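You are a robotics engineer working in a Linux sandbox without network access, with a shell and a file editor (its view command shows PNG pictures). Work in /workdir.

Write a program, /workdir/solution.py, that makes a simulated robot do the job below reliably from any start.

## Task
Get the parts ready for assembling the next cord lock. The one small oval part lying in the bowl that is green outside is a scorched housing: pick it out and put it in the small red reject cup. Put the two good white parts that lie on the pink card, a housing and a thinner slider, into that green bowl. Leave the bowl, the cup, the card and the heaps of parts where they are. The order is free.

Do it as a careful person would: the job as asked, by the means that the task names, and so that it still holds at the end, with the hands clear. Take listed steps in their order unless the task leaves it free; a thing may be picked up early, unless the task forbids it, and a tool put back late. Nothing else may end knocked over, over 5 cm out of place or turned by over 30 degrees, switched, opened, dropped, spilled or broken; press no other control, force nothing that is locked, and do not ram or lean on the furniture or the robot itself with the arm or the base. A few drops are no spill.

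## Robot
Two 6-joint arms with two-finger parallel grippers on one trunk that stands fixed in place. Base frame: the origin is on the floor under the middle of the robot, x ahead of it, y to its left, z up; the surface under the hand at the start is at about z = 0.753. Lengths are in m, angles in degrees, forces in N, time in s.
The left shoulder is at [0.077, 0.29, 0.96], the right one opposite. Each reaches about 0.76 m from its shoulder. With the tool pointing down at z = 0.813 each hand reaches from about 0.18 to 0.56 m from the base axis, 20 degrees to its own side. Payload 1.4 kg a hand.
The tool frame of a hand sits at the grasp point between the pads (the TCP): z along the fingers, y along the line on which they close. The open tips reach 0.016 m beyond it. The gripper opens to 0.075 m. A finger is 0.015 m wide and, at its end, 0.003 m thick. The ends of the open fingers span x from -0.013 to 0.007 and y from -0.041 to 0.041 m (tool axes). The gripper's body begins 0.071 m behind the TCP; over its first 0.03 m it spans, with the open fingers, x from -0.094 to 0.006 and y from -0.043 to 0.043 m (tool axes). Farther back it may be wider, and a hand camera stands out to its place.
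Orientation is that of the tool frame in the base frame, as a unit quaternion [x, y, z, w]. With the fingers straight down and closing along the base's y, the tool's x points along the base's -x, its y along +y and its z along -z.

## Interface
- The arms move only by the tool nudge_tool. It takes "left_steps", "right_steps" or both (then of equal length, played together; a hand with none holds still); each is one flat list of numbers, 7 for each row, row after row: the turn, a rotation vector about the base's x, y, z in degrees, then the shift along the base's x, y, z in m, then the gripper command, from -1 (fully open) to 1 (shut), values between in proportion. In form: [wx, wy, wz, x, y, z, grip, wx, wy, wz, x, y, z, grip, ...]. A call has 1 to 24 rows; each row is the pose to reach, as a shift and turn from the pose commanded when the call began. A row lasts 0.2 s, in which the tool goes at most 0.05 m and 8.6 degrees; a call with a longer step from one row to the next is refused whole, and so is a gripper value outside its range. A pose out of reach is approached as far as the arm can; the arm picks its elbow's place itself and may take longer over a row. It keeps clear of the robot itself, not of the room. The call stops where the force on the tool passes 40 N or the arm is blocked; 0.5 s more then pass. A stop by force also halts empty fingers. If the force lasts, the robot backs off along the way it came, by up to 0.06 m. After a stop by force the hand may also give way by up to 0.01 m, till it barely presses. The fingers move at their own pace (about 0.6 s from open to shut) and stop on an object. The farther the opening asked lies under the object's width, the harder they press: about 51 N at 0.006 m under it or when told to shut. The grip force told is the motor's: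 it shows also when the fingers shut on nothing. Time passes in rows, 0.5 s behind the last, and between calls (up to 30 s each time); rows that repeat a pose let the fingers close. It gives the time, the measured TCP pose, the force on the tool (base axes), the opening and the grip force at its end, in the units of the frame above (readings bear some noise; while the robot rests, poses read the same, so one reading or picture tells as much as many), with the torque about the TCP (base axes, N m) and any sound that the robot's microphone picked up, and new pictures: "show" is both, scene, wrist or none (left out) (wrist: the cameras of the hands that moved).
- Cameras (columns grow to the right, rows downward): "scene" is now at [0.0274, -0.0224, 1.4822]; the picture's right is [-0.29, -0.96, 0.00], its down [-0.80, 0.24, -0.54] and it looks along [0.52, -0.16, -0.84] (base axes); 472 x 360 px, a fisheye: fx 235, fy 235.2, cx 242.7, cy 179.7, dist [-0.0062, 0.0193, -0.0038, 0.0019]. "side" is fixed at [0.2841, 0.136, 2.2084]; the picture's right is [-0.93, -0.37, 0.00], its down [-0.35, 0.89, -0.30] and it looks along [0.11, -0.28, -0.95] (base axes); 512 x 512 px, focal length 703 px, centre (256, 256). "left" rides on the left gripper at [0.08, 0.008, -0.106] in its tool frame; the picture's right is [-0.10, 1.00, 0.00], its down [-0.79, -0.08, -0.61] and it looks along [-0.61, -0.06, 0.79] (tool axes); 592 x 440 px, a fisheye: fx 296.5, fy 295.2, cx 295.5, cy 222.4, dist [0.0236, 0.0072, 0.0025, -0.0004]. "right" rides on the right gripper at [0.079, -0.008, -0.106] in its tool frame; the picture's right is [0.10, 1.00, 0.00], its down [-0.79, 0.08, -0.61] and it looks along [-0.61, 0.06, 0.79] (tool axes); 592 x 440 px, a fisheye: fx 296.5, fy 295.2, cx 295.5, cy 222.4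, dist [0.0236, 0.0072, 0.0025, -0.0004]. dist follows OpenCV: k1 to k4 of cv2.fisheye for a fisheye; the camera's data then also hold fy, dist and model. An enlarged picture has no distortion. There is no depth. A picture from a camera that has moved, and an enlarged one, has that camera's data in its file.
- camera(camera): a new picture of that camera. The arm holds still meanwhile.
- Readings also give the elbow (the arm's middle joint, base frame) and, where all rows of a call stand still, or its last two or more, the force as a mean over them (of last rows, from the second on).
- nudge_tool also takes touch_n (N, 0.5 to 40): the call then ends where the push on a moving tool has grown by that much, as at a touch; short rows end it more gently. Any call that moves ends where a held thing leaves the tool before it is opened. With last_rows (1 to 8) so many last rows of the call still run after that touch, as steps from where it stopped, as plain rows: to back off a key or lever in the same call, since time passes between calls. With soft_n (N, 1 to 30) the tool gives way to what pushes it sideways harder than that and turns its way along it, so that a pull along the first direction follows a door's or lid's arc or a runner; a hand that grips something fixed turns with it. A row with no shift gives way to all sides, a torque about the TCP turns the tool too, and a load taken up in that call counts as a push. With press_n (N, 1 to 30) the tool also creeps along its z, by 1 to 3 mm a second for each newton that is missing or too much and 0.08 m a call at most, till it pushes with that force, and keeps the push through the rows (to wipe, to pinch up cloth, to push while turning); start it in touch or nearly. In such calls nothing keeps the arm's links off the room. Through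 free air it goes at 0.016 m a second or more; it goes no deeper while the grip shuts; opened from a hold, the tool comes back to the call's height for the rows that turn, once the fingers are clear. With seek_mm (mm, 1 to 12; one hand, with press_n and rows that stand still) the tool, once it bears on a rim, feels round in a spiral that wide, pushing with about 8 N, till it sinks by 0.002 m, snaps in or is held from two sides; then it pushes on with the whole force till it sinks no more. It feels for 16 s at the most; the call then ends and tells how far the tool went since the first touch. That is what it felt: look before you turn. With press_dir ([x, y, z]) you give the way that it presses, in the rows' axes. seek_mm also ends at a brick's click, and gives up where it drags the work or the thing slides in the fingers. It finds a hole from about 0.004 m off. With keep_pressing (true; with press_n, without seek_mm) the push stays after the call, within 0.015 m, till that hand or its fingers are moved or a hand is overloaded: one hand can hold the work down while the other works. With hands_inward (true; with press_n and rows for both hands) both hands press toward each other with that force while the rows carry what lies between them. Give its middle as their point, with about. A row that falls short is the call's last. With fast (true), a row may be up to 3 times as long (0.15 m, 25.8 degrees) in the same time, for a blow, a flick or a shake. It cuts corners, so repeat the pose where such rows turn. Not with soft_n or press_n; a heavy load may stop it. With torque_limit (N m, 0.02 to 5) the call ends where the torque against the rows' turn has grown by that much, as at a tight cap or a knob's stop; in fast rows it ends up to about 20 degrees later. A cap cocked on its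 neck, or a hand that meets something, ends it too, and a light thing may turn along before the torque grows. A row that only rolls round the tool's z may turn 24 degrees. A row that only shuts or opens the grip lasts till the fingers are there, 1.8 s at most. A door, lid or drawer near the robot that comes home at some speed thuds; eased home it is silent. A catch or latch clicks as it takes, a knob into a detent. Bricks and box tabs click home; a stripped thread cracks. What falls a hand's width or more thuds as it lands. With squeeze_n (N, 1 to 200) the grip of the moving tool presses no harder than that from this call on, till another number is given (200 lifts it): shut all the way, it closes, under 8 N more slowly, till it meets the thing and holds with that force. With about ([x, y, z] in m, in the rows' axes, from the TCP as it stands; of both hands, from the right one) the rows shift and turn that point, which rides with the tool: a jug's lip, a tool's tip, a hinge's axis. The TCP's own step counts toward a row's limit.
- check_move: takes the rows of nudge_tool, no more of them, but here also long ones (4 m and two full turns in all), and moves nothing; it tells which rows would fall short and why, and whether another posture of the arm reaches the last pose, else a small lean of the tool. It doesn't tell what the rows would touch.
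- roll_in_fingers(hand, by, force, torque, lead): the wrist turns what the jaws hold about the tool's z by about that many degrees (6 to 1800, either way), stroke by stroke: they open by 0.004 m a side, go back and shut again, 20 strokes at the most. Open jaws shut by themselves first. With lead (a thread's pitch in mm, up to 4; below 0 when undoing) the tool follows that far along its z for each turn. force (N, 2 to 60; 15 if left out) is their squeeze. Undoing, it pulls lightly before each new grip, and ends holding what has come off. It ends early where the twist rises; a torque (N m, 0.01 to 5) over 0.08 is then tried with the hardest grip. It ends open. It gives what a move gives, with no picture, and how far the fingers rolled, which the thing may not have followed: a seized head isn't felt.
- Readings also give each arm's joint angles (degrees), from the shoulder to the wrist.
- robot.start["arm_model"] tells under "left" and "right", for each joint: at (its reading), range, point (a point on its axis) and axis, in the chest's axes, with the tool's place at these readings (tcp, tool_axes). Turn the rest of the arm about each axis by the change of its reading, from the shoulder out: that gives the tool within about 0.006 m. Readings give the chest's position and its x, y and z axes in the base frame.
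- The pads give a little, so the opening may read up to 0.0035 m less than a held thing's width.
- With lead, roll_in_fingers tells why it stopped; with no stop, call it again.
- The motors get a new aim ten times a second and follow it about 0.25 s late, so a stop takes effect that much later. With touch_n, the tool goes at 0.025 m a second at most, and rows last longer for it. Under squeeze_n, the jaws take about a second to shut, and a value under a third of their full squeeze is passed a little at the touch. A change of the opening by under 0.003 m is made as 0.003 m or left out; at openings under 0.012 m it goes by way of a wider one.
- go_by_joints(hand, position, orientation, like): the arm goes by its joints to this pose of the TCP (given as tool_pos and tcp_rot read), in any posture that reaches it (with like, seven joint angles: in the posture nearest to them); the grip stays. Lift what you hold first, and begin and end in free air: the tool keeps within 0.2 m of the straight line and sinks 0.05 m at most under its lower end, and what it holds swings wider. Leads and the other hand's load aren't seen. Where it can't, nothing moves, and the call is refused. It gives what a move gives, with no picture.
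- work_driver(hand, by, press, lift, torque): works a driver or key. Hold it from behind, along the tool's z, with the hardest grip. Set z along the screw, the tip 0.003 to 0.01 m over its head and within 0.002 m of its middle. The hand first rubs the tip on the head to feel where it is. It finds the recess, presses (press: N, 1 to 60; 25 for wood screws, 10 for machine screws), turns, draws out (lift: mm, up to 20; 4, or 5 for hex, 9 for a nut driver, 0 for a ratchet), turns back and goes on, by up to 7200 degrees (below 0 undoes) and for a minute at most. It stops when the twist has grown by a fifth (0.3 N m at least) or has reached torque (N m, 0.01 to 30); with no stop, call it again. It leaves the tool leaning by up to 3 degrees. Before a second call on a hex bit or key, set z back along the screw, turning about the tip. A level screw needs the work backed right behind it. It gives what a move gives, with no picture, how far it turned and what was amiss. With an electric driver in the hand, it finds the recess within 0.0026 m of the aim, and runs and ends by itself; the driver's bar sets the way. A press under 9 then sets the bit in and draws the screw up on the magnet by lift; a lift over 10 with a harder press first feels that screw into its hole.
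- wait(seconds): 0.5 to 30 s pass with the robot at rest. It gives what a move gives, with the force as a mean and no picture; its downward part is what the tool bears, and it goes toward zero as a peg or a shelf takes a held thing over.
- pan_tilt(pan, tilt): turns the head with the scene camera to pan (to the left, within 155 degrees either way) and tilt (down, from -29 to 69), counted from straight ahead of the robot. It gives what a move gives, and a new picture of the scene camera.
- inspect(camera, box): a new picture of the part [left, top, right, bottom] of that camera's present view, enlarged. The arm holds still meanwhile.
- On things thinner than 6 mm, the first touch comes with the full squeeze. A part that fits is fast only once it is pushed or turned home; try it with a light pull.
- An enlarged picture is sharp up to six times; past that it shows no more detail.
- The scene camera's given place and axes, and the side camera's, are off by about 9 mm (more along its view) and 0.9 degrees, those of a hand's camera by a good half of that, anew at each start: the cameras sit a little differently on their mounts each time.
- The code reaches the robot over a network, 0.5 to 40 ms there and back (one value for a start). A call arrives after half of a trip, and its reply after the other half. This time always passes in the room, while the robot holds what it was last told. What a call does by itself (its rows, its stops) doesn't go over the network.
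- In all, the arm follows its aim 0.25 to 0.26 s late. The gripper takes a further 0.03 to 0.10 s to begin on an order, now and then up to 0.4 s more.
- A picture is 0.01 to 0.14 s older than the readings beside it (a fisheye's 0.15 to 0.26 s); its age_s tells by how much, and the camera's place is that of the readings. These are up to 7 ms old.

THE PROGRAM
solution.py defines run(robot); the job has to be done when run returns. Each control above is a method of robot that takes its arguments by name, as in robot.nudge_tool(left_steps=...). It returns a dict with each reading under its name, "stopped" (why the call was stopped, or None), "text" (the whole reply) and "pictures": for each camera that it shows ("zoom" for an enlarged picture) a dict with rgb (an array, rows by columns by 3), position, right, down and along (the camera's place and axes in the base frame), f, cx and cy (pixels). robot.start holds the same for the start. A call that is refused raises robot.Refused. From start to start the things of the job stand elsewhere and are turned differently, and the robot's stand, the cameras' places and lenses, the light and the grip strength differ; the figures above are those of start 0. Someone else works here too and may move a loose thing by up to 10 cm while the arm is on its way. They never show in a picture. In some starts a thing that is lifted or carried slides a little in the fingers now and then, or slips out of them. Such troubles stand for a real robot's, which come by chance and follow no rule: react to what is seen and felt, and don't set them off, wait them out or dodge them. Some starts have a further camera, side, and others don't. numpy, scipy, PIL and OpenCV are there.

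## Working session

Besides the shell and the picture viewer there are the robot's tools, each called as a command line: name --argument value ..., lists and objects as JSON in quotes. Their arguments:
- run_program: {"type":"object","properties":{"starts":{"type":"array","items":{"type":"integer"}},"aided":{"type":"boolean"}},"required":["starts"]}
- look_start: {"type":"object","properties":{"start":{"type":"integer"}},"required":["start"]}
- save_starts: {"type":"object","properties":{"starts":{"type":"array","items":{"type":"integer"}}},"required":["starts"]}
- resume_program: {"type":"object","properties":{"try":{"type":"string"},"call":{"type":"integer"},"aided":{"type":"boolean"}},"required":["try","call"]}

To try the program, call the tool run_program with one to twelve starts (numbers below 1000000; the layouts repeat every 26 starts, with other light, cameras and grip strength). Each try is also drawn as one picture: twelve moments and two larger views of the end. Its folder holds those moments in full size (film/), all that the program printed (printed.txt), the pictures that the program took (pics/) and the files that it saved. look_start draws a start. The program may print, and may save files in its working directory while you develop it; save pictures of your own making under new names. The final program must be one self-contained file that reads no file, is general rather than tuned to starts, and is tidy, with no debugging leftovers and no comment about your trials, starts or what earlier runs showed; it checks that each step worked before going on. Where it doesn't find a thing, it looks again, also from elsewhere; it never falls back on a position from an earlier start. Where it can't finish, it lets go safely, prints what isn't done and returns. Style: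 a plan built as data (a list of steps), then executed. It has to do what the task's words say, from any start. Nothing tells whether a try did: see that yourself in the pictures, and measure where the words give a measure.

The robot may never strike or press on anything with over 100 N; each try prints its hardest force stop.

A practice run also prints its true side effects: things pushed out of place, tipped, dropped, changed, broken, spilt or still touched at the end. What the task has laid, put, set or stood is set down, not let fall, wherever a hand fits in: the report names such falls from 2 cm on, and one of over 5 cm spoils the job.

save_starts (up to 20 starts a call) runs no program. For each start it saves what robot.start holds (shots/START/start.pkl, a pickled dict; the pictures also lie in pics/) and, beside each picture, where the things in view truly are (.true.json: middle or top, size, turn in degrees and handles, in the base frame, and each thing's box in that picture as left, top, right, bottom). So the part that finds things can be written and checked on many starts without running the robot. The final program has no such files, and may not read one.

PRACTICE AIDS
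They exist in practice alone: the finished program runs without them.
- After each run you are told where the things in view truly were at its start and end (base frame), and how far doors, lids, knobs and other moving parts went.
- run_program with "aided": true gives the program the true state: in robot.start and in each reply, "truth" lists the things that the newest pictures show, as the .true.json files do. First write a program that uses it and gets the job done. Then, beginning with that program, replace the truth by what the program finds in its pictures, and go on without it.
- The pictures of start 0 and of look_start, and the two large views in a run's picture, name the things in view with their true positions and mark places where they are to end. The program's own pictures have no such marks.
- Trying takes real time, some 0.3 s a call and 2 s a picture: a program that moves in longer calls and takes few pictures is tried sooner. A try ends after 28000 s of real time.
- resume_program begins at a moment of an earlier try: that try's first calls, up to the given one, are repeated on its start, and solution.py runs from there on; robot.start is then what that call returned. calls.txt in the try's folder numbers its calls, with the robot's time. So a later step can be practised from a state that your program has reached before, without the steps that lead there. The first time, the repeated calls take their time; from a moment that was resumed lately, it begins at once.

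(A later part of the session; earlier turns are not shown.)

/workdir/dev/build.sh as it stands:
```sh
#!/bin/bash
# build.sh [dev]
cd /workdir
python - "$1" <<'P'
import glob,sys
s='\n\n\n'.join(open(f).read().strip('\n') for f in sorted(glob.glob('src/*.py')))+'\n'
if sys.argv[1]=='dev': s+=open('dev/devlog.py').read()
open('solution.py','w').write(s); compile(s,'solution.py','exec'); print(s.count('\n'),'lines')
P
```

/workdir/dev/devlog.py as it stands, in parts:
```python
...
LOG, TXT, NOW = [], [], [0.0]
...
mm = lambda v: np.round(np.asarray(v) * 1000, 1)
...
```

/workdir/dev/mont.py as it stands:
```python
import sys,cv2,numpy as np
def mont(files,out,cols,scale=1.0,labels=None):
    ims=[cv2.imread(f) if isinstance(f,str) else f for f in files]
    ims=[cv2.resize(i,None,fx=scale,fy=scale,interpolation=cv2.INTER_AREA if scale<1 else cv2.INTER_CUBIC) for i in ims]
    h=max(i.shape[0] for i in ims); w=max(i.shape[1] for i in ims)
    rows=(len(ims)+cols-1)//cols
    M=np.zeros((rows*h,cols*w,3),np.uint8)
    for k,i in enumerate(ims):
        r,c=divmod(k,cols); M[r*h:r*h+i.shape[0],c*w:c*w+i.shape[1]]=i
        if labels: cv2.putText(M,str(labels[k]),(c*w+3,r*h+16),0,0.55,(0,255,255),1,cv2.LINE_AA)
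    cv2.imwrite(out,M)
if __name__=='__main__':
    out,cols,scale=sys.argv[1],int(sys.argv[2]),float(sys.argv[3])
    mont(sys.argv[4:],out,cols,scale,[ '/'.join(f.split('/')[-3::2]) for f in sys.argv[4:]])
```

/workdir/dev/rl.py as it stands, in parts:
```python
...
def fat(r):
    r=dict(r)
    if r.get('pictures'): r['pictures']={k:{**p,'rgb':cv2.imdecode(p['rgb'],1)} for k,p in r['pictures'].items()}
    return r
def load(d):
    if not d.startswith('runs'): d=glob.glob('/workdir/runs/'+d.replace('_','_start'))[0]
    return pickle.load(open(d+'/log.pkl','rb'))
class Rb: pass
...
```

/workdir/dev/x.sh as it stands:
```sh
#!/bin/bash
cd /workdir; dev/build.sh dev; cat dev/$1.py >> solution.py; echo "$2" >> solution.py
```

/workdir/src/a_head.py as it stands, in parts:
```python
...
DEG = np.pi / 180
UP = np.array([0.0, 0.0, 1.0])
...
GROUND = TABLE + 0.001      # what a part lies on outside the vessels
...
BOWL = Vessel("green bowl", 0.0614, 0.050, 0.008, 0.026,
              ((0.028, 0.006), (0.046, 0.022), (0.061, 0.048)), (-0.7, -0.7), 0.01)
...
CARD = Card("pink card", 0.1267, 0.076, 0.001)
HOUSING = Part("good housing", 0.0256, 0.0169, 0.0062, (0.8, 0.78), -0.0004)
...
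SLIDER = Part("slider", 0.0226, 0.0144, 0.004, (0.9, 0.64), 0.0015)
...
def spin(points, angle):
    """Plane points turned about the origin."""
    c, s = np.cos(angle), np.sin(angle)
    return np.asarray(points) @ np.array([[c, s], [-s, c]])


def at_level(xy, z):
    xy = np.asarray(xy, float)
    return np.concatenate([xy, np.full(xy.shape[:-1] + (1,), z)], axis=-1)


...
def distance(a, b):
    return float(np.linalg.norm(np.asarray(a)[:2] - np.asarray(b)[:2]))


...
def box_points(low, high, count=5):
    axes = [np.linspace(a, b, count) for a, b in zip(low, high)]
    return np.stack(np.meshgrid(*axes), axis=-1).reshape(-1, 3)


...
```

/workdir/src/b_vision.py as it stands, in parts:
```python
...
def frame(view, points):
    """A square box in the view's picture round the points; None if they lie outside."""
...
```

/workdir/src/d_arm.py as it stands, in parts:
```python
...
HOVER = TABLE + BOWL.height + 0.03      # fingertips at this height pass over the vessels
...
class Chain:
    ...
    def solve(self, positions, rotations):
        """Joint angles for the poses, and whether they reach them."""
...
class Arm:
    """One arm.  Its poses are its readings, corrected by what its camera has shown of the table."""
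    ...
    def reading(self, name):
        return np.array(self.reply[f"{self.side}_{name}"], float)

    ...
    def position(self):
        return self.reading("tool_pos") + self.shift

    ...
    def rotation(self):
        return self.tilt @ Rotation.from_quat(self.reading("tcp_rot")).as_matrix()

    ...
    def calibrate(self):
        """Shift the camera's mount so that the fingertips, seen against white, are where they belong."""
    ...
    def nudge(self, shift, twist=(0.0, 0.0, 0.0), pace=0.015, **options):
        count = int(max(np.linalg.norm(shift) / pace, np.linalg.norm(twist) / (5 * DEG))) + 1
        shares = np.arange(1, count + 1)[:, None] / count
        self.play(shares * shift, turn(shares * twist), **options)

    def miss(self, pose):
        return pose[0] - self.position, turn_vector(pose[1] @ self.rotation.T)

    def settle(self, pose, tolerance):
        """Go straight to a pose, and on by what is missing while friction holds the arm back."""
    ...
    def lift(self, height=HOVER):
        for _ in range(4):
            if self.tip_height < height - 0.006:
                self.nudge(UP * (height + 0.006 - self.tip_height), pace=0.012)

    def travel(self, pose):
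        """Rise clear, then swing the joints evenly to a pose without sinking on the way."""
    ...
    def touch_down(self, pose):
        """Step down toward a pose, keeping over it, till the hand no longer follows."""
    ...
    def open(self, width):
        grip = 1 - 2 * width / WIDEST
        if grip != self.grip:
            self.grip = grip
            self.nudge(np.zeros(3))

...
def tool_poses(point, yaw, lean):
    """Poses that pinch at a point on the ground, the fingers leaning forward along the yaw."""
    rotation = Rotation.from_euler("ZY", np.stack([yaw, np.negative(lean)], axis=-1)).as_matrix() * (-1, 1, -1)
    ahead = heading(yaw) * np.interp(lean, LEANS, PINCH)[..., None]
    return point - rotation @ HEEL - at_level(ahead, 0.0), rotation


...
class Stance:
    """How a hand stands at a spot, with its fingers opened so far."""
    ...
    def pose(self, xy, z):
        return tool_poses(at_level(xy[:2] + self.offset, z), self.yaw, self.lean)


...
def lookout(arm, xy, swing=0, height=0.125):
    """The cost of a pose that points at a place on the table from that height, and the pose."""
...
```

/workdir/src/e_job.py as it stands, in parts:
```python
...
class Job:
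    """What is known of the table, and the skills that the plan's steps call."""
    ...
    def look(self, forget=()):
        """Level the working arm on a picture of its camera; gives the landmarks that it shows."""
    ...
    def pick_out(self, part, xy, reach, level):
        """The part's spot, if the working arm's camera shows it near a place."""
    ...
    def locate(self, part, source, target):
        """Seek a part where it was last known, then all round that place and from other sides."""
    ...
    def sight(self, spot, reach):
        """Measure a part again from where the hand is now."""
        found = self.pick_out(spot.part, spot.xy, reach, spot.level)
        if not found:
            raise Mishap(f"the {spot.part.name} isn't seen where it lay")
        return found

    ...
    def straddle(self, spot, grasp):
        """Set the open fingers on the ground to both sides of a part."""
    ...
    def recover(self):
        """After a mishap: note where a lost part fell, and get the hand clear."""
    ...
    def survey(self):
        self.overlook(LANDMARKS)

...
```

View /workdir/dev/m1.png

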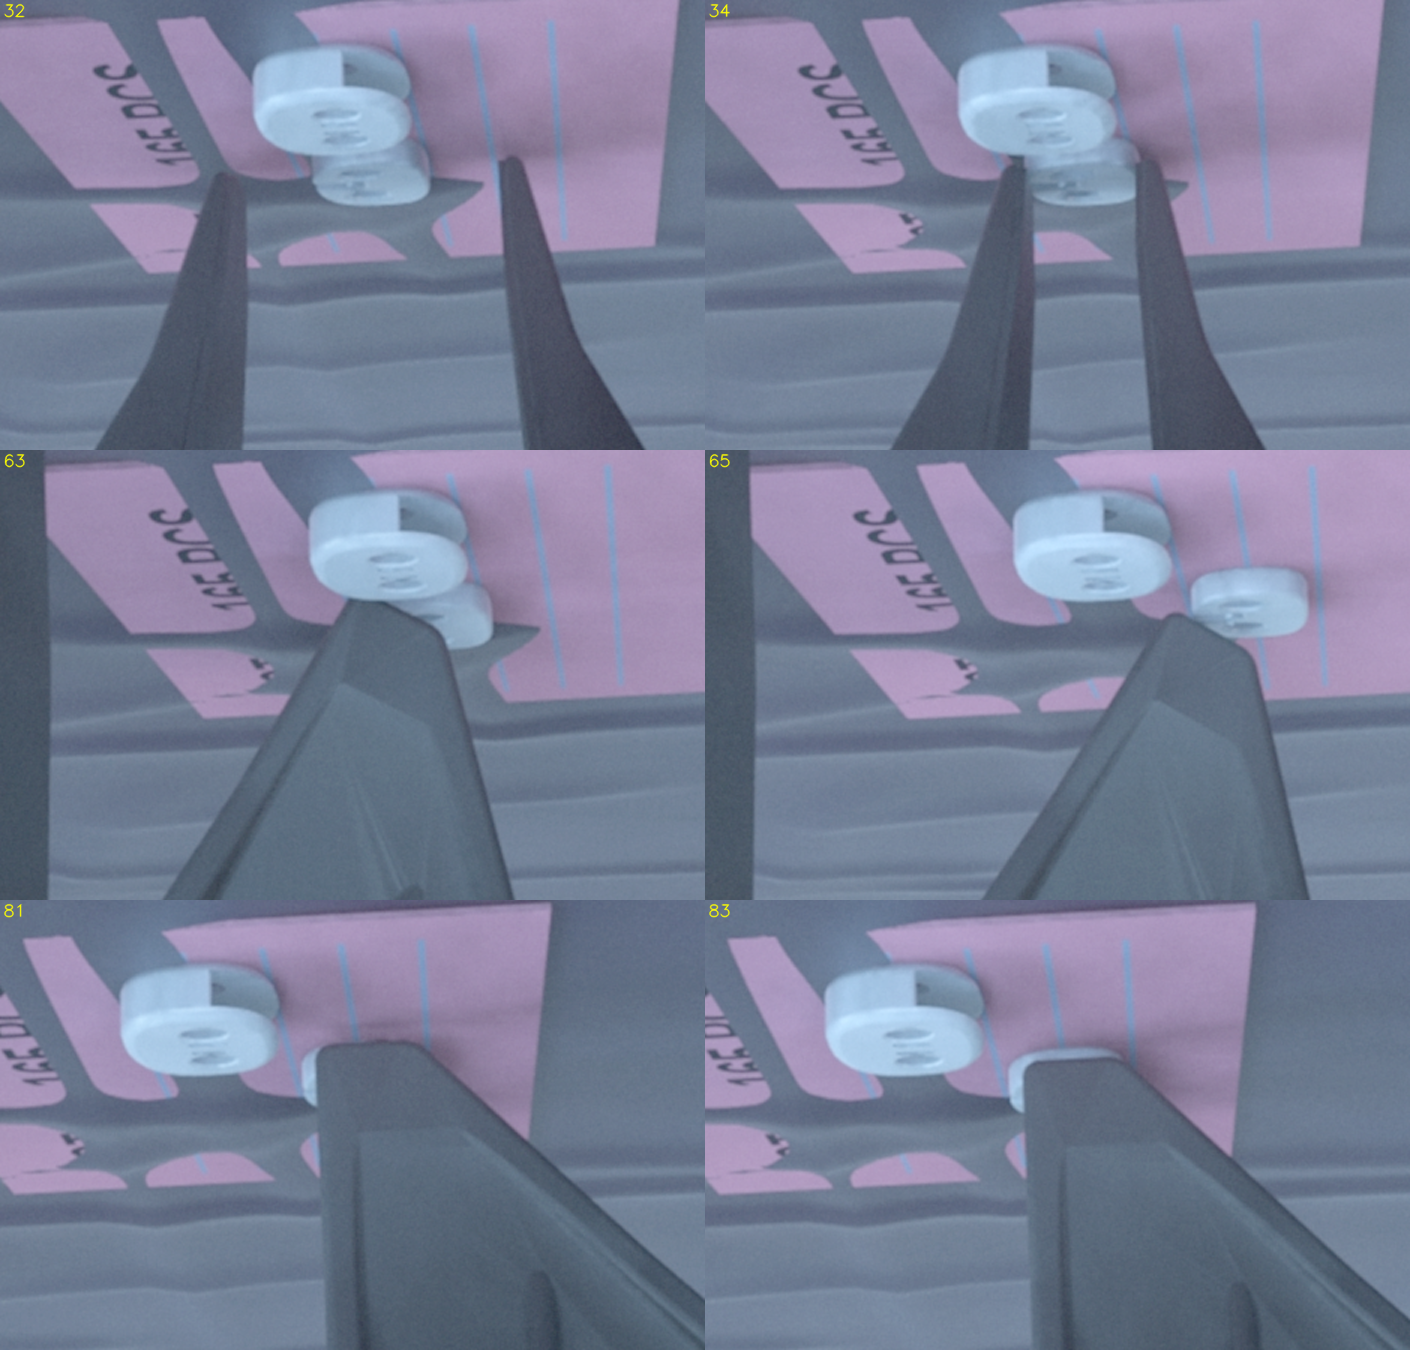

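```bash
cd /workdir; cat > dev/x_pop.py <<'P'

def trial(job, lean, quarter, press, mode):
    arm = job.arm
    spot = job.spots[SLIDER]
    yaws = [spot.yaw + k * np.pi / 2 for k in range(-3, 4) if k % 2 == quarter]
    now = np.arctan2(*(-arm.rotation[1::-1, 0]))
    yaw = max(yaws, key=lambda y: np.cos(y - (60 * DEG if not quarter else 0)))
    w = SLIDER.length if quarter else SLIDER.width
    g = Stance(arm, yaw, lean * DEG, round(w + 0.012, 3), np.zeros(2), 0)
    arm.open(g.opening)
    if np.linalg.norm(arm.miss(g.pose(spot.xy, spot.level))[1]) > 25 * DEG or distance(arm.position, spot.xy) > 0.02:
        arm.travel(g.pose(spot.xy, HOVER)); job.look(); spot = job.sight(spot, 0.05)
    spot = job.straddle(spot, g); job.spots[SLIDER] = spot
    out = [f'lean {lean} q{quarter} press {press} mode {mode} miss {mm(spin(arm.miss(g.pose(spot.xy, spot.level))[0][:2], -g.yaw))} roll {np.arcsin(arm.rotation[2, 1]) / DEG:.1f}']
    try:
        z = arm.position[2]
        if press: arm.nudge(-UP * press / 1000)
        out.append('Fz %.0f sank %.1f' % (arm.reading('contact_force')[2], (z - arm.position[2]) * 1000))
        z = arm.position[2]
        if mode == 'pos':
            arm.open(w + 0.003); arm.open(w - 0.0015)
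        else:
            arm.grip = 1.0; arm.nudge(np.zeros(3), squeeze_n=mode)
        out.append('rose %.1f op %.1f/%.0f' % ((arm.position[2] - z) * 1000, arm.opening * 1000, arm.reading('gripper_force')))
        if arm.opening > 0.005:
            arm.nudge(UP * (0.03 + press / 1000)); 
            if arm.tip_height < GROUND + 0.004: arm.nudge(UP * 0.008)
            out.append('h %.0f' % ((arm.tip_height - GROUND) * 1000))
            for sq in (20, 30, 40, 200):
                arm.grip = 1.0; arm.nudge(np.zeros(3), squeeze_n=sq)
                out.append('%.1f/%.0f' % (arm.opening * 1000, arm.reading('gripper_force')))
            arm.touch_down(g.pose(spot.xy, spot.level))
    except Mishap as e:
        out.append('LOST')
    print(' | '.join(out))
    arm.open(g.opening); arm.lift(GROUND + 0.025)
    job.spots[SLIDER] = job.sight(spot, 0.04)
def _run(robot):
    job = Job(robot); job.survey(); job.calibrate(); job.locate(SLIDER, CARD, BOWL)
    for t in TRIALS:
        try: trial(job, *t)
        except Mishap as e: print(t, e); job.recover(); job.locate(SLIDER, CARD, BOWL)
P
dev/x.sh x_pop "TRIALS=[(0,0,0,'pos'),(0,0,25,'pos'),(-6,0,0,'pos'),(-12,0,0,'pos'),(6,0,0,'pos'),(12,0,25,'pos'),(0,0,25,20),(0,1,0,'pos'),(-6,1,0,'pos')]"
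```

```text
1403 lines
```

run_program --starts '[4,13]'

```text
start 4: the program ran to its end; ended at 334 s after 266 calls; force stops 0; side effects: none; picture: runs/013_start4/film.png
truly, at the start (base frame, m): scorched cord lock housing middle [0.38, 0.05, 0.761], turned 90.0 degrees; reject cup middle [0.33, -0.107, 0.768], turned -3.0 degrees; cord lock housing middle [0.48, -0.06, 0.754], turned 90.0 degrees; weighing bowl middle [0.38, 0.05, 0.775], turned 90.0 degrees; cord lock slider middle [0.481, -0.1, 0.753], turned 90.0 degrees; cord lock housing middle [0.72, -0.613, 0.768], turned 10.0 degrees; cord lock housing middle [0.695, -0.606, 0.766], turned -152.0 degrees; cord lock housing middle [0.709, -0.588, 0.769], turned 123.0 degrees; cord lock housing middle [0.733, -0.588, 0.767], turned 174.0 degrees; cord lock housing middle [0.692, -0.579, 0.765], turned 139.0 degrees; cord lock housing middle [0.662, -0.606, 0.759], turned -32.0 degrees; cord lock housing middle [0.714, -0.565, 0.77], turned 23.0 degrees; cord lock housing middle [0.702, -0.536, 0.757], turned -139.0 degrees; cord lock housing middle [0.692, -0.557, 0.76], turned 6.0 degrees; cord lock housing middle [0.675, -0.614, 0.768], turned 114.0 degrees; cord lock housing middle [0.709, -0.532, 0.763], turned -93.0 degrees
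truly, at the end (base frame, m): scorched cord lock housing middle [0.38, 0.05, 0.761], turned 90.0 degrees; reject cup middle [0.33, -0.107, 0.768], turned -3.0 degrees; cord lock housing middle [0.477, -0.061, 0.754], turned 94.0 degrees; weighing bowl middle [0.38, 0.05, 0.775], turned 90.0 degrees; cord lock slider middle [0.506, -0.093, 0.753], turned 104.0 degrees; cord lock housing middle [0.72, -0.613, 0.768], turned 10.0 degrees; cord lock housing middle [0.695, -0.606, 0.766], turned -152.0 degrees; cord lock housing middle [0.709, -0.588, 0.769], turned 123.0 degrees; cord lock housing middle [0.733, -0.588, 0.767], turned 174.0 degrees; cord lock housing middle [0.692, -0.579, 0.765], turned 139.0 degrees; cord lock housing middle [0.662, -0.606, 0.759], turned -32.0 degrees; cord lock housing middle [0.714, -0.565, 0.77], turned 23.0 degrees; cord lock housing middle [0.702, -0.536, 0.757], turned -139.0 degrees; cord lock housing middle [0.692, -0.557, 0.76], turned 6.0 degrees; cord lock housing middle [0.675, -0.614, 0.768], turned 114.0 degrees; cord lock housing middle [0.709, -0.532, 0.763], turned -93.0 degrees
lean 0 q0 press 0 mode pos miss [0.7 0.3] roll 0.3 | Fz 6 sank 0.0 | rose -0.1 op 13.7/7 | h 9 | 13.5/16 | 13.1/31 | 13.1/31 | 12.9/53
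lean 0 q0 press 25 mode pos miss [-0.7  0. ] roll -0.1 | Fz 16 sank 2.2 | rose 0.5 op 13.9/6 | h 3 | 13.5/16 | 13.3/31 | 13.3/31 | 13.1/53
lean -6 q0 press 0 mode pos miss [-0.  -1.5] roll 0.4 | Fz 7 sank 0.0 | rose 0.2 op 13.9/6 | h 8 | 13.5/19 | 13.3/31 | 13.3/31 | 13.1/53
(-6, 0, 0, 'pos') the slider isn't seen where it lay
lean -12 q0 press 0 mode pos miss [ 0.8 -0.5] roll 0.2 | Fz 3 sank 0.0 | rose 0.3 op 13.7/5 | LOST
lean 6 q0 press 0 mode pos miss [-2.8  0.1] roll 0.0 | Fz 7 sank 0.0 | rose -0.1 op 13.9/7 | h 6 | 13.5/16 | 13.3/31 | 13.3/31 | 13.1/53
lean 12 q0 press 25 mode pos miss [-0.8 -1.2] roll 0.6 | Fz 17 sank 1.8 | LOST
lean 0 q0 press 25 mode 20 miss [-1.   2.2] roll -0.8 | Fz 14 sank 1.9 | rose -0.1 op 13.5/15 | h 9 | 13.5/16 | 13.1/31 | 13.1/30 | 12.9/54
(0, 0, 25, 20) the slider isn't seen where it lay
lean 0 q1 press 0 mode pos miss [0.9 0.6] roll 0.1 | Fz 3 sank 0.0 | rose -0.3 op 22.0/6 | h 17 | 21.9/19 | 21.7/31 | 21.7/30 | 21.5/52
(-6, 1, 0, 'pos') the right arm doesn't get to its place
robot s 334, calls 267, real s 484

start 13: the program ran to its end; ended at 393 s after 334 calls; force stops 0; side effects: none; picture: runs/013_start13/film.png
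truly, at the start (base frame, m): scorched cord lock housing middle [0.38, 0.1, 0.761], turned 90.0 degrees; reject cup middle [0.295, -0.07, 0.768], turned 55.0 degrees; cord lock housing middle [0.48, -0.01, 0.754], turned 90.0 degrees; weighing bowl middle [0.38, 0.1, 0.775], turned 90.0 degrees; cord lock slider middle [0.481, -0.05, 0.753], turned 90.0 degrees; cord lock housing middle [0.72, -0.563, 0.768], turned 10.0 degrees; cord lock housing middle [0.695, -0.556, 0.766], turned -152.0 degrees; cord lock housing middle [0.709, -0.538, 0.769], turned 123.0 degrees; cord lock housing middle [0.733, -0.538, 0.767], turned 174.0 degrees; cord lock housing middle [0.692, -0.529, 0.765], turned 139.0 degrees; cord lock housing middle [0.662, -0.556, 0.759], turned -32.0 degrees; cord lock housing middle [0.681, -0.576, 0.766], turned -59.0 degrees; cord lock housing middle [0.714, -0.515, 0.77], turned 23.0 degrees; cord lock housing middle [0.702, -0.486, 0.757], turned -139.0 degrees; cord lock housing middle [0.692, -0.507, 0.76], turned 6.0 degrees; cord lock housing middle [0.675, -0.564, 0.768], turned 114.0 degrees
truly, at the end (base frame, m): scorched cord lock housing middle [0.38, 0.1, 0.761], turned 90.0 degrees; reject cup middle [0.295, -0.07, 0.768], turned 55.0 degrees; cord lock housing middle [0.479, -0.01, 0.754], turned 88.0 degrees; weighing bowl middle [0.38, 0.1, 0.775], turned 90.0 degrees; cord lock slider middle [0.497, -0.039, 0.753], turned 97.0 degrees; cord lock housing middle [0.72, -0.563, 0.768], turned 10.0 degrees; cord lock housing middle [0.695, -0.556, 0.766], turned -152.0 degrees; cord lock housing middle [0.709, -0.538, 0.769], turned 123.0 degrees; cord lock housing middle [0.733, -0.538, 0.767], turned 174.0 degrees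; cord lock housing middle [0.692, -0.529, 0.765], turned 139.0 degrees; cord lock housing middle [0.662, -0.556, 0.759], turned -32.0 degrees; cord lock housing middle [0.681, -0.576, 0.766], turned -59.0 degrees; cord lock housing middle [0.714, -0.515, 0.77], turned 23.0 degrees; cord lock housing middle [0.702, -0.486, 0.757], turned -139.0 degrees; cord lock housing middle [0.692, -0.507, 0.76], turned 6.0 degrees; cord lock housing middle [0.675, -0.564, 0.768], turned 114.0 degrees
lean 0 q0 press 0 mode pos miss [ 0.1 -1.4] roll -0.0 | Fz 10 sank 0.0 | rose 0.0 op 13.7/6 | h 6 | 13.5/18 | 13.1/29 | 13.1/50 | 13.1/50
lean 0 q0 press 25 mode pos miss [-0.7 -0.1] roll -0.1 | Fz 15 sank 1.6 | rose 0.3 op 13.9/6 | h 10 | 13.5/19 | 13.3/29 | 13.1/50 | 13.1/50
lean -6 q0 press 0 mode pos miss [-1.3 -2. ] roll -0.3 | Fz 4 sank 0.0 | rose -0.1 op 13.9/6 | h 12 | 13.5/18 | 13.3/30 | 13.1/50 | 13.1/50
lean -12 q0 press 0 mode pos miss [ 0.4 -0.3] roll -1.3 | Fz 6 sank 0.0 | rose 0.3 op 11.6/4 | h 10 | 0.0/29 | 0.0/29 | 0.0/29 | 0.0/29
lean 6 q0 press 0 mode pos miss [-1.   2.6] roll -0.9 | Fz 7 sank 0.0 | rose 0.6 op 13.9/6 | h 7 | 13.5/18 | 13.3/29 | 13.1/50 | 13.1/50
(6, 0, 0, 'pos') the slider isn't seen where it lay
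lean 12 q0 press 25 mode pos miss [-2.1 -0.9] roll 0.1 | Fz 16 sank 1.5 | rose 0.9 op 12.7/1 | h 4 | 0.0/39 | 0.0/39 | 0.0/39 | 0.0/39
lean 0 q0 press 25 mode 20 miss [-0.9 -0.7] roll -0.3 | Fz 12 sank 1.5 | rose -0.3 op 13.5/20 | h 13 | 13.5/19 | 13.3/29 | 13.1/50 | 13.1/50
(0, 1, 0, 'pos') the right arm doesn't get to its place
(-6, 1, 0, 'pos') the right arm doesn't get to its place
robot s 393, calls 335, real s 533
```

```bash
cd /workdir; cat > dev/x_side.py <<'P'

def side(job, xy):
    left = job.arms[1]
    box = frame(left.eye, (box_points((-.015,-.015,-.01),(.015,.015,.02)) + at_level(xy, GROUND) - left.position) @ left.rotation)
    job.robot.inspect(camera='left', box=box); return len(LOG) - 1
def _run(robot):
    job = Job(robot); job.survey(); job.calibrate(); spot = job.locate(HOUSING, CARD, BOWL)
    arm, left = job.arms
    xy = spot.xy + (0.0, 0.105)
    left.travel(lookout(left, xy - (0.05, 0))[1]); job.arm = left; job.look(); job.arm = arm
    pose = tool_poses(at_level(xy + (0.01, 0), GROUND + 0.008), -90 * DEG, 42 * DEG)
    left.travel((pose[0] + 0.07 * UP, pose[1])); left.settle(pose, 0.005)
    arm.open(0.0)
    for lean, dx, z in ((0, 0, 0.006), (30, 0, 0.006), (45, 0, 0.006), (45, -0.022, 0), (30, -0.02, 0), (15, -0.02, 0), (0, -0.02, 0), (-15, -0.02, 0)):
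        g = Stance(arm, 0.0, lean * DEG, 0.0, np.array([dx, 0]), 0)
        try:
            arm.travel(g.pose(spot.xy, HOVER - 0.04)); job.look()
            spot = job.pick_out(HOUSING, spot.xy, 0.03, GROUND) or spot
            arm.settle(g.pose(spot.xy, GROUND + z + 0.015), 0.003)
            arm.touch_down(g.pose(spot.xy, GROUND + z))
        except Mishap as e: print(e)
        print(lean, dx, side(job, spot.xy + (dx / 2, 0)), 'tip', mm(arm.tip_height - GROUND - z))
        arm.lift(GROUND + 0.03)
P
dev/x.sh x_side ""
```

```text
1403 lines
```

run_program --starts '[6]' --aided true

```text
start 6: the program ran to its end; ended at 181 s after 148 calls; force stops 0; side effects: none; picture: runs/014_start6/film.png
truly, at the start (base frame, m): scorched cord lock housing middle [0.38, 0.0, 0.761], turned 90.0 degrees; reject cup middle [0.376, -0.176, 0.768], turned 123.0 degrees; cord lock housing middle [0.48, -0.11, 0.754], turned 90.0 degrees; weighing bowl middle [0.38, 0.0, 0.775], turned 90.0 degrees; cord lock slider middle [0.481, -0.15, 0.753], turned 90.0 degrees; cord lock housing middle [0.72, -0.663, 0.768], turned 10.0 degrees; cord lock housing middle [0.695, -0.656, 0.766], turned -152.0 degrees; cord lock housing middle [0.72, -0.627, 0.763], turned 168.0 degrees; cord lock housing middle [0.709, -0.638, 0.769], turned 123.0 degrees; cord lock housing middle [0.733, -0.638, 0.767], turned 174.0 degrees; cord lock housing middle [0.692, -0.629, 0.765], turned 139.0 degrees; cord lock housing middle [0.662, -0.656, 0.759], turned -32.0 degrees; cord lock housing middle [0.681, -0.676, 0.766], turned -59.0 degrees; cord lock housing middle [0.714, -0.615, 0.77], turned 23.0 degrees; cord lock housing middle [0.702, -0.586, 0.757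], turned -139.0 degrees; cord lock housing middle [0.692, -0.607, 0.76], turned 6.0 degrees
truly, at the end (base frame, m): scorched cord lock housing middle [0.38, 0.0, 0.761], turned 90.0 degrees; reject cup middle [0.376, -0.176, 0.768], turned 123.0 degrees; cord lock housing middle [0.493, -0.103, 0.754], turned 88.0 degrees; weighing bowl middle [0.38, 0.0, 0.775], turned 90.0 degrees; cord lock slider middle [0.481, -0.15, 0.753], turned 90.0 degrees; cord lock housing middle [0.72, -0.663, 0.768], turned 10.0 degrees; cord lock housing middle [0.695, -0.656, 0.766], turned -152.0 degrees; cord lock housing middle [0.72, -0.627, 0.763], turned 168.0 degrees; cord lock housing middle [0.709, -0.638, 0.769], turned 123.0 degrees; cord lock housing middle [0.733, -0.638, 0.767], turned 174.0 degrees; cord lock housing middle [0.692, -0.629, 0.765], turned 139.0 degrees; cord lock housing middle [0.662, -0.656, 0.759], turned -32.0 degrees; cord lock housing middle [0.681, -0.676, 0.766], turned -59.0 degrees; cord lock housing middle [0.714, -0.615, 0.77], turned 23.0 degrees; cord lock housing middle [0.702, -0.586, 0.757], turned -139.0 degrees; cord lock housing middle [0.692, -0.607, 0.76], turned 6.0 degrees
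0 0 32 tip 2.8
30 0 48 tip 0.6
45 0 65 tip -4.8
45 -0.022 79 tip 0.9
30 -0.02 92 tip 2.7
15 -0.02 106 tip 4.3
0 -0.02 121 tip 5.6
-15 -0.02 144 tip 7.9
robot s 181, calls 149, real s 243
```

```bash
cd /workdir/dev; python - <<'P'
from rl import *
L=load('014_6')
ims=[];lab=[]
for i in (32,48,65,79,92,106,121,144):
    im=list(fat(L[i][2])['pictures'].values())[0]['rgb'][::-1,::-1,::-1].astype(float)
    im=(255*(im/im.max())**0.6).astype(np.uint8)
    ims.append(cv2.resize(im[120:480,20:572],None,fx=1.1,fy=1.1,interpolation=cv2.INTER_CUBIC)); lab.append(i)
mont(ims,'/workdir/dev/m1.png',2,1.0,lab)
P
```

```text
(no output)
```

View /workdir/dev/m1.png

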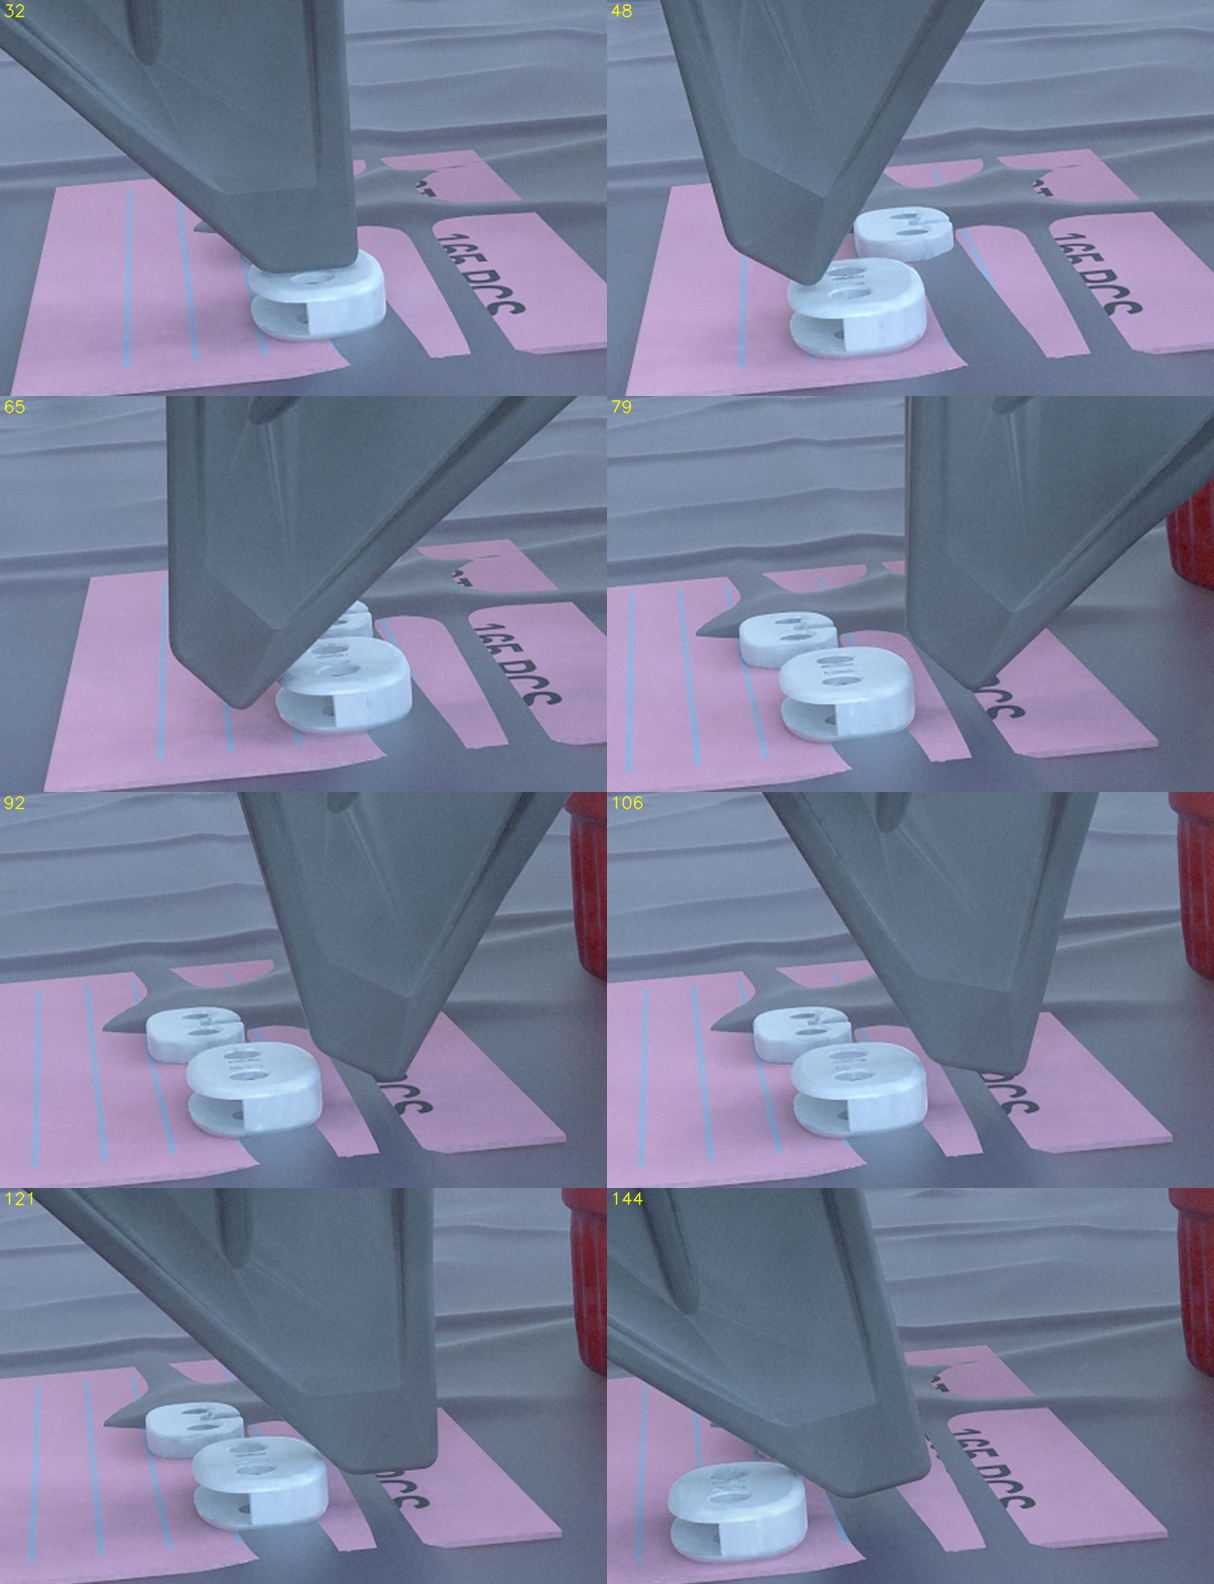

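```bash
cd /workdir; cat > dev/x_map.py <<'P'

def _run(robot):
    job = Job(robot); job.survey(); job.calibrate(); spot = job.locate(SLIDER, CARD, BOWL)
    arm = job.arm
    arm.open(0.0)
    g = Stance(arm, 90 * DEG, 0.0, 0.0, np.zeros(2), 0)
    arm.travel(g.pose(spot.xy, HOVER)); job.look(); spot = job.pick_out(SLIDER, spot.xy, 0.03, GROUND) or spot
    for dy, dxs in ROWS:
        out = []
        arm.travel(g.pose(spot.xy + np.array([dxs[0], dy]) / 1000, HOVER))
        for dx in dxs:
            xy = spot.xy + np.array([dx, dy]) / 1000
            try:
                arm.settle(g.pose(xy, GROUND + 0.018), 0.004)
                arm.touch_down(g.pose(xy, GROUND))
            except Mishap as e: out.append('M')
            out.append('%d(%.0f):%.1f' % (dx, dx - arm.miss(g.pose(xy, GROUND))[0][0] * 1000, (arm.tip_height - GROUND) * 1000))
            arm.lift(GROUND + 0.018)
        print('dy', dy, *out)
P
dev/x.sh x_map "ROWS=[(0,(-75,-60,-45,-30,-20,-14,15,22,30,45,60)),(-35,(60,45,30,15,0,-15,-30,-45,-60))]"
```

```text
1403 lines
```

run_program --starts '[6]' --aided true

```text
start 6: the program ran to its end; ended at 323 s after 242 calls; force stops 0; side effects: none; picture: runs/015_start6/film.png
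truly, at the start (base frame, m): scorched cord lock housing middle [0.38, 0.0, 0.761], turned 90.0 degrees; reject cup middle [0.376, -0.176, 0.768], turned 123.0 degrees; cord lock housing middle [0.48, -0.11, 0.754], turned 90.0 degrees; weighing bowl middle [0.38, 0.0, 0.775], turned 90.0 degrees; cord lock slider middle [0.481, -0.15, 0.753], turned 90.0 degrees; cord lock housing middle [0.72, -0.663, 0.768], turned 10.0 degrees; cord lock housing middle [0.695, -0.656, 0.766], turned -152.0 degrees; cord lock housing middle [0.72, -0.627, 0.763], turned 168.0 degrees; cord lock housing middle [0.709, -0.638, 0.769], turned 123.0 degrees; cord lock housing middle [0.733, -0.638, 0.767], turned 174.0 degrees; cord lock housing middle [0.692, -0.629, 0.765], turned 139.0 degrees; cord lock housing middle [0.662, -0.656, 0.759], turned -32.0 degrees; cord lock housing middle [0.681, -0.676, 0.766], turned -59.0 degrees; cord lock housing middle [0.714, -0.615, 0.77], turned 23.0 degrees; cord lock housing middle [0.702, -0.586, 0.757], turned -139.0 degrees; cord lock housing middle [0.692, -0.607, 0.76], turned 6.0 degrees
truly, at the end (base frame, m): scorched cord lock housing middle [0.38, 0.0, 0.761], turned 90.0 degrees; reject cup middle [0.347, -0.188, 0.768], turned 121.0 degrees; cord lock housing middle [0.48, -0.11, 0.754], turned 90.0 degrees; weighing bowl middle [0.38, 0.0, 0.775], turned 90.0 degrees; cord lock slider middle [0.479, -0.15, 0.753], turned 89.0 degrees; cord lock housing middle [0.72, -0.663, 0.768], turned 10.0 degrees; cord lock housing middle [0.695, -0.656, 0.766], turned -152.0 degrees; cord lock housing middle [0.72, -0.627, 0.763], turned 168.0 degrees; cord lock housing middle [0.709, -0.638, 0.769], turned 123.0 degrees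; cord lock housing middle [0.733, -0.638, 0.767], turned 174.0 degrees; cord lock housing middle [0.692, -0.629, 0.765], turned 139.0 degrees; cord lock housing middle [0.662, -0.656, 0.759], turned -32.0 degrees; cord lock housing middle [0.681, -0.676, 0.766], turned -59.0 degrees; cord lock housing middle [0.714, -0.615, 0.77], turned 23.0 degrees; cord lock housing middle [0.702, -0.586, 0.757], turned -139.0 degrees; cord lock housing middle [0.692, -0.607, 0.76], turned 6.0 degrees
dy 0 -75(-59):2.8 -60(-58):4.0 -45(-41):4.3 -30(-30):4.1 -20(-18):3.7 -14(-11):4.1 15(14):4.0 22(21):3.9 30(28):4.0 45(45):4.5 60(61):4.9
dy -35 60(60):4.2 45(45):4.2 30(34):4.1 15(15):3.8 0(2):3.7 -15(-14):3.7 -30(-30):3.4 -45(-43):3.5 -60(-59):4.0
robot s 324, calls 243, real s 328
```

```bash
cd /workdir/dev; python - <<'P'
from rl import *
L=load('008_11')
ims=[];lab=[]
for i in (76,82,126,128,132,200):
    im=list(fat(L[i][2])['pictures'].values())[0]['rgb'][::-1,::-1,::-1].astype(float)
    im=(255*(im/im.max())**0.8).astype(np.uint8)
    ims.append(im); lab.append(i)
mont(ims,'/workdir/dev/m1.png',3,0.75,lab)
r=Rb(); r.start=fat(L[0][2]); a=Arm(r,'left')
for d in (0.48,0.5,0.52,0.54,0.56,0.58,0.6,0.625,0.65):
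    out=[]
    for lean in (0,5,10,15,20,25,30,35,40,45):
        p,R=tool_poses(np.array([0.077+d,0.29,0.753]),0.0,lean*DEG)
        j,ok=a.chain.solve(np.array([p,p+0.077*UP]),np.array([R,R]))
        out.append('%3.0f'%(j[:,2].min()/DEG-a.chain.limits[0,2]/DEG) if ok.all() else '  -')
    print(d,*out)
P
```

```text
0.48   -  18  45  59  70  79  87  95 102 109
0.5   -   -  23  47  60  71  80  88  96 103
0.52   -   -   -  27  48  61  72  81  89  97
0.54   -   -   -   -  30  50  63  73  82  90
0.56   -   -   -   -   -  33  52  64  74  83
0.58   -   -   -   -   -   -  36  53  65  75
0.6   -   -   -   -   -   -   -  39  55  66
0.625   -   -   -   -   -   -   -   -  36  52
0.65   -   -   -   -   -   -   -   -   -  31
```

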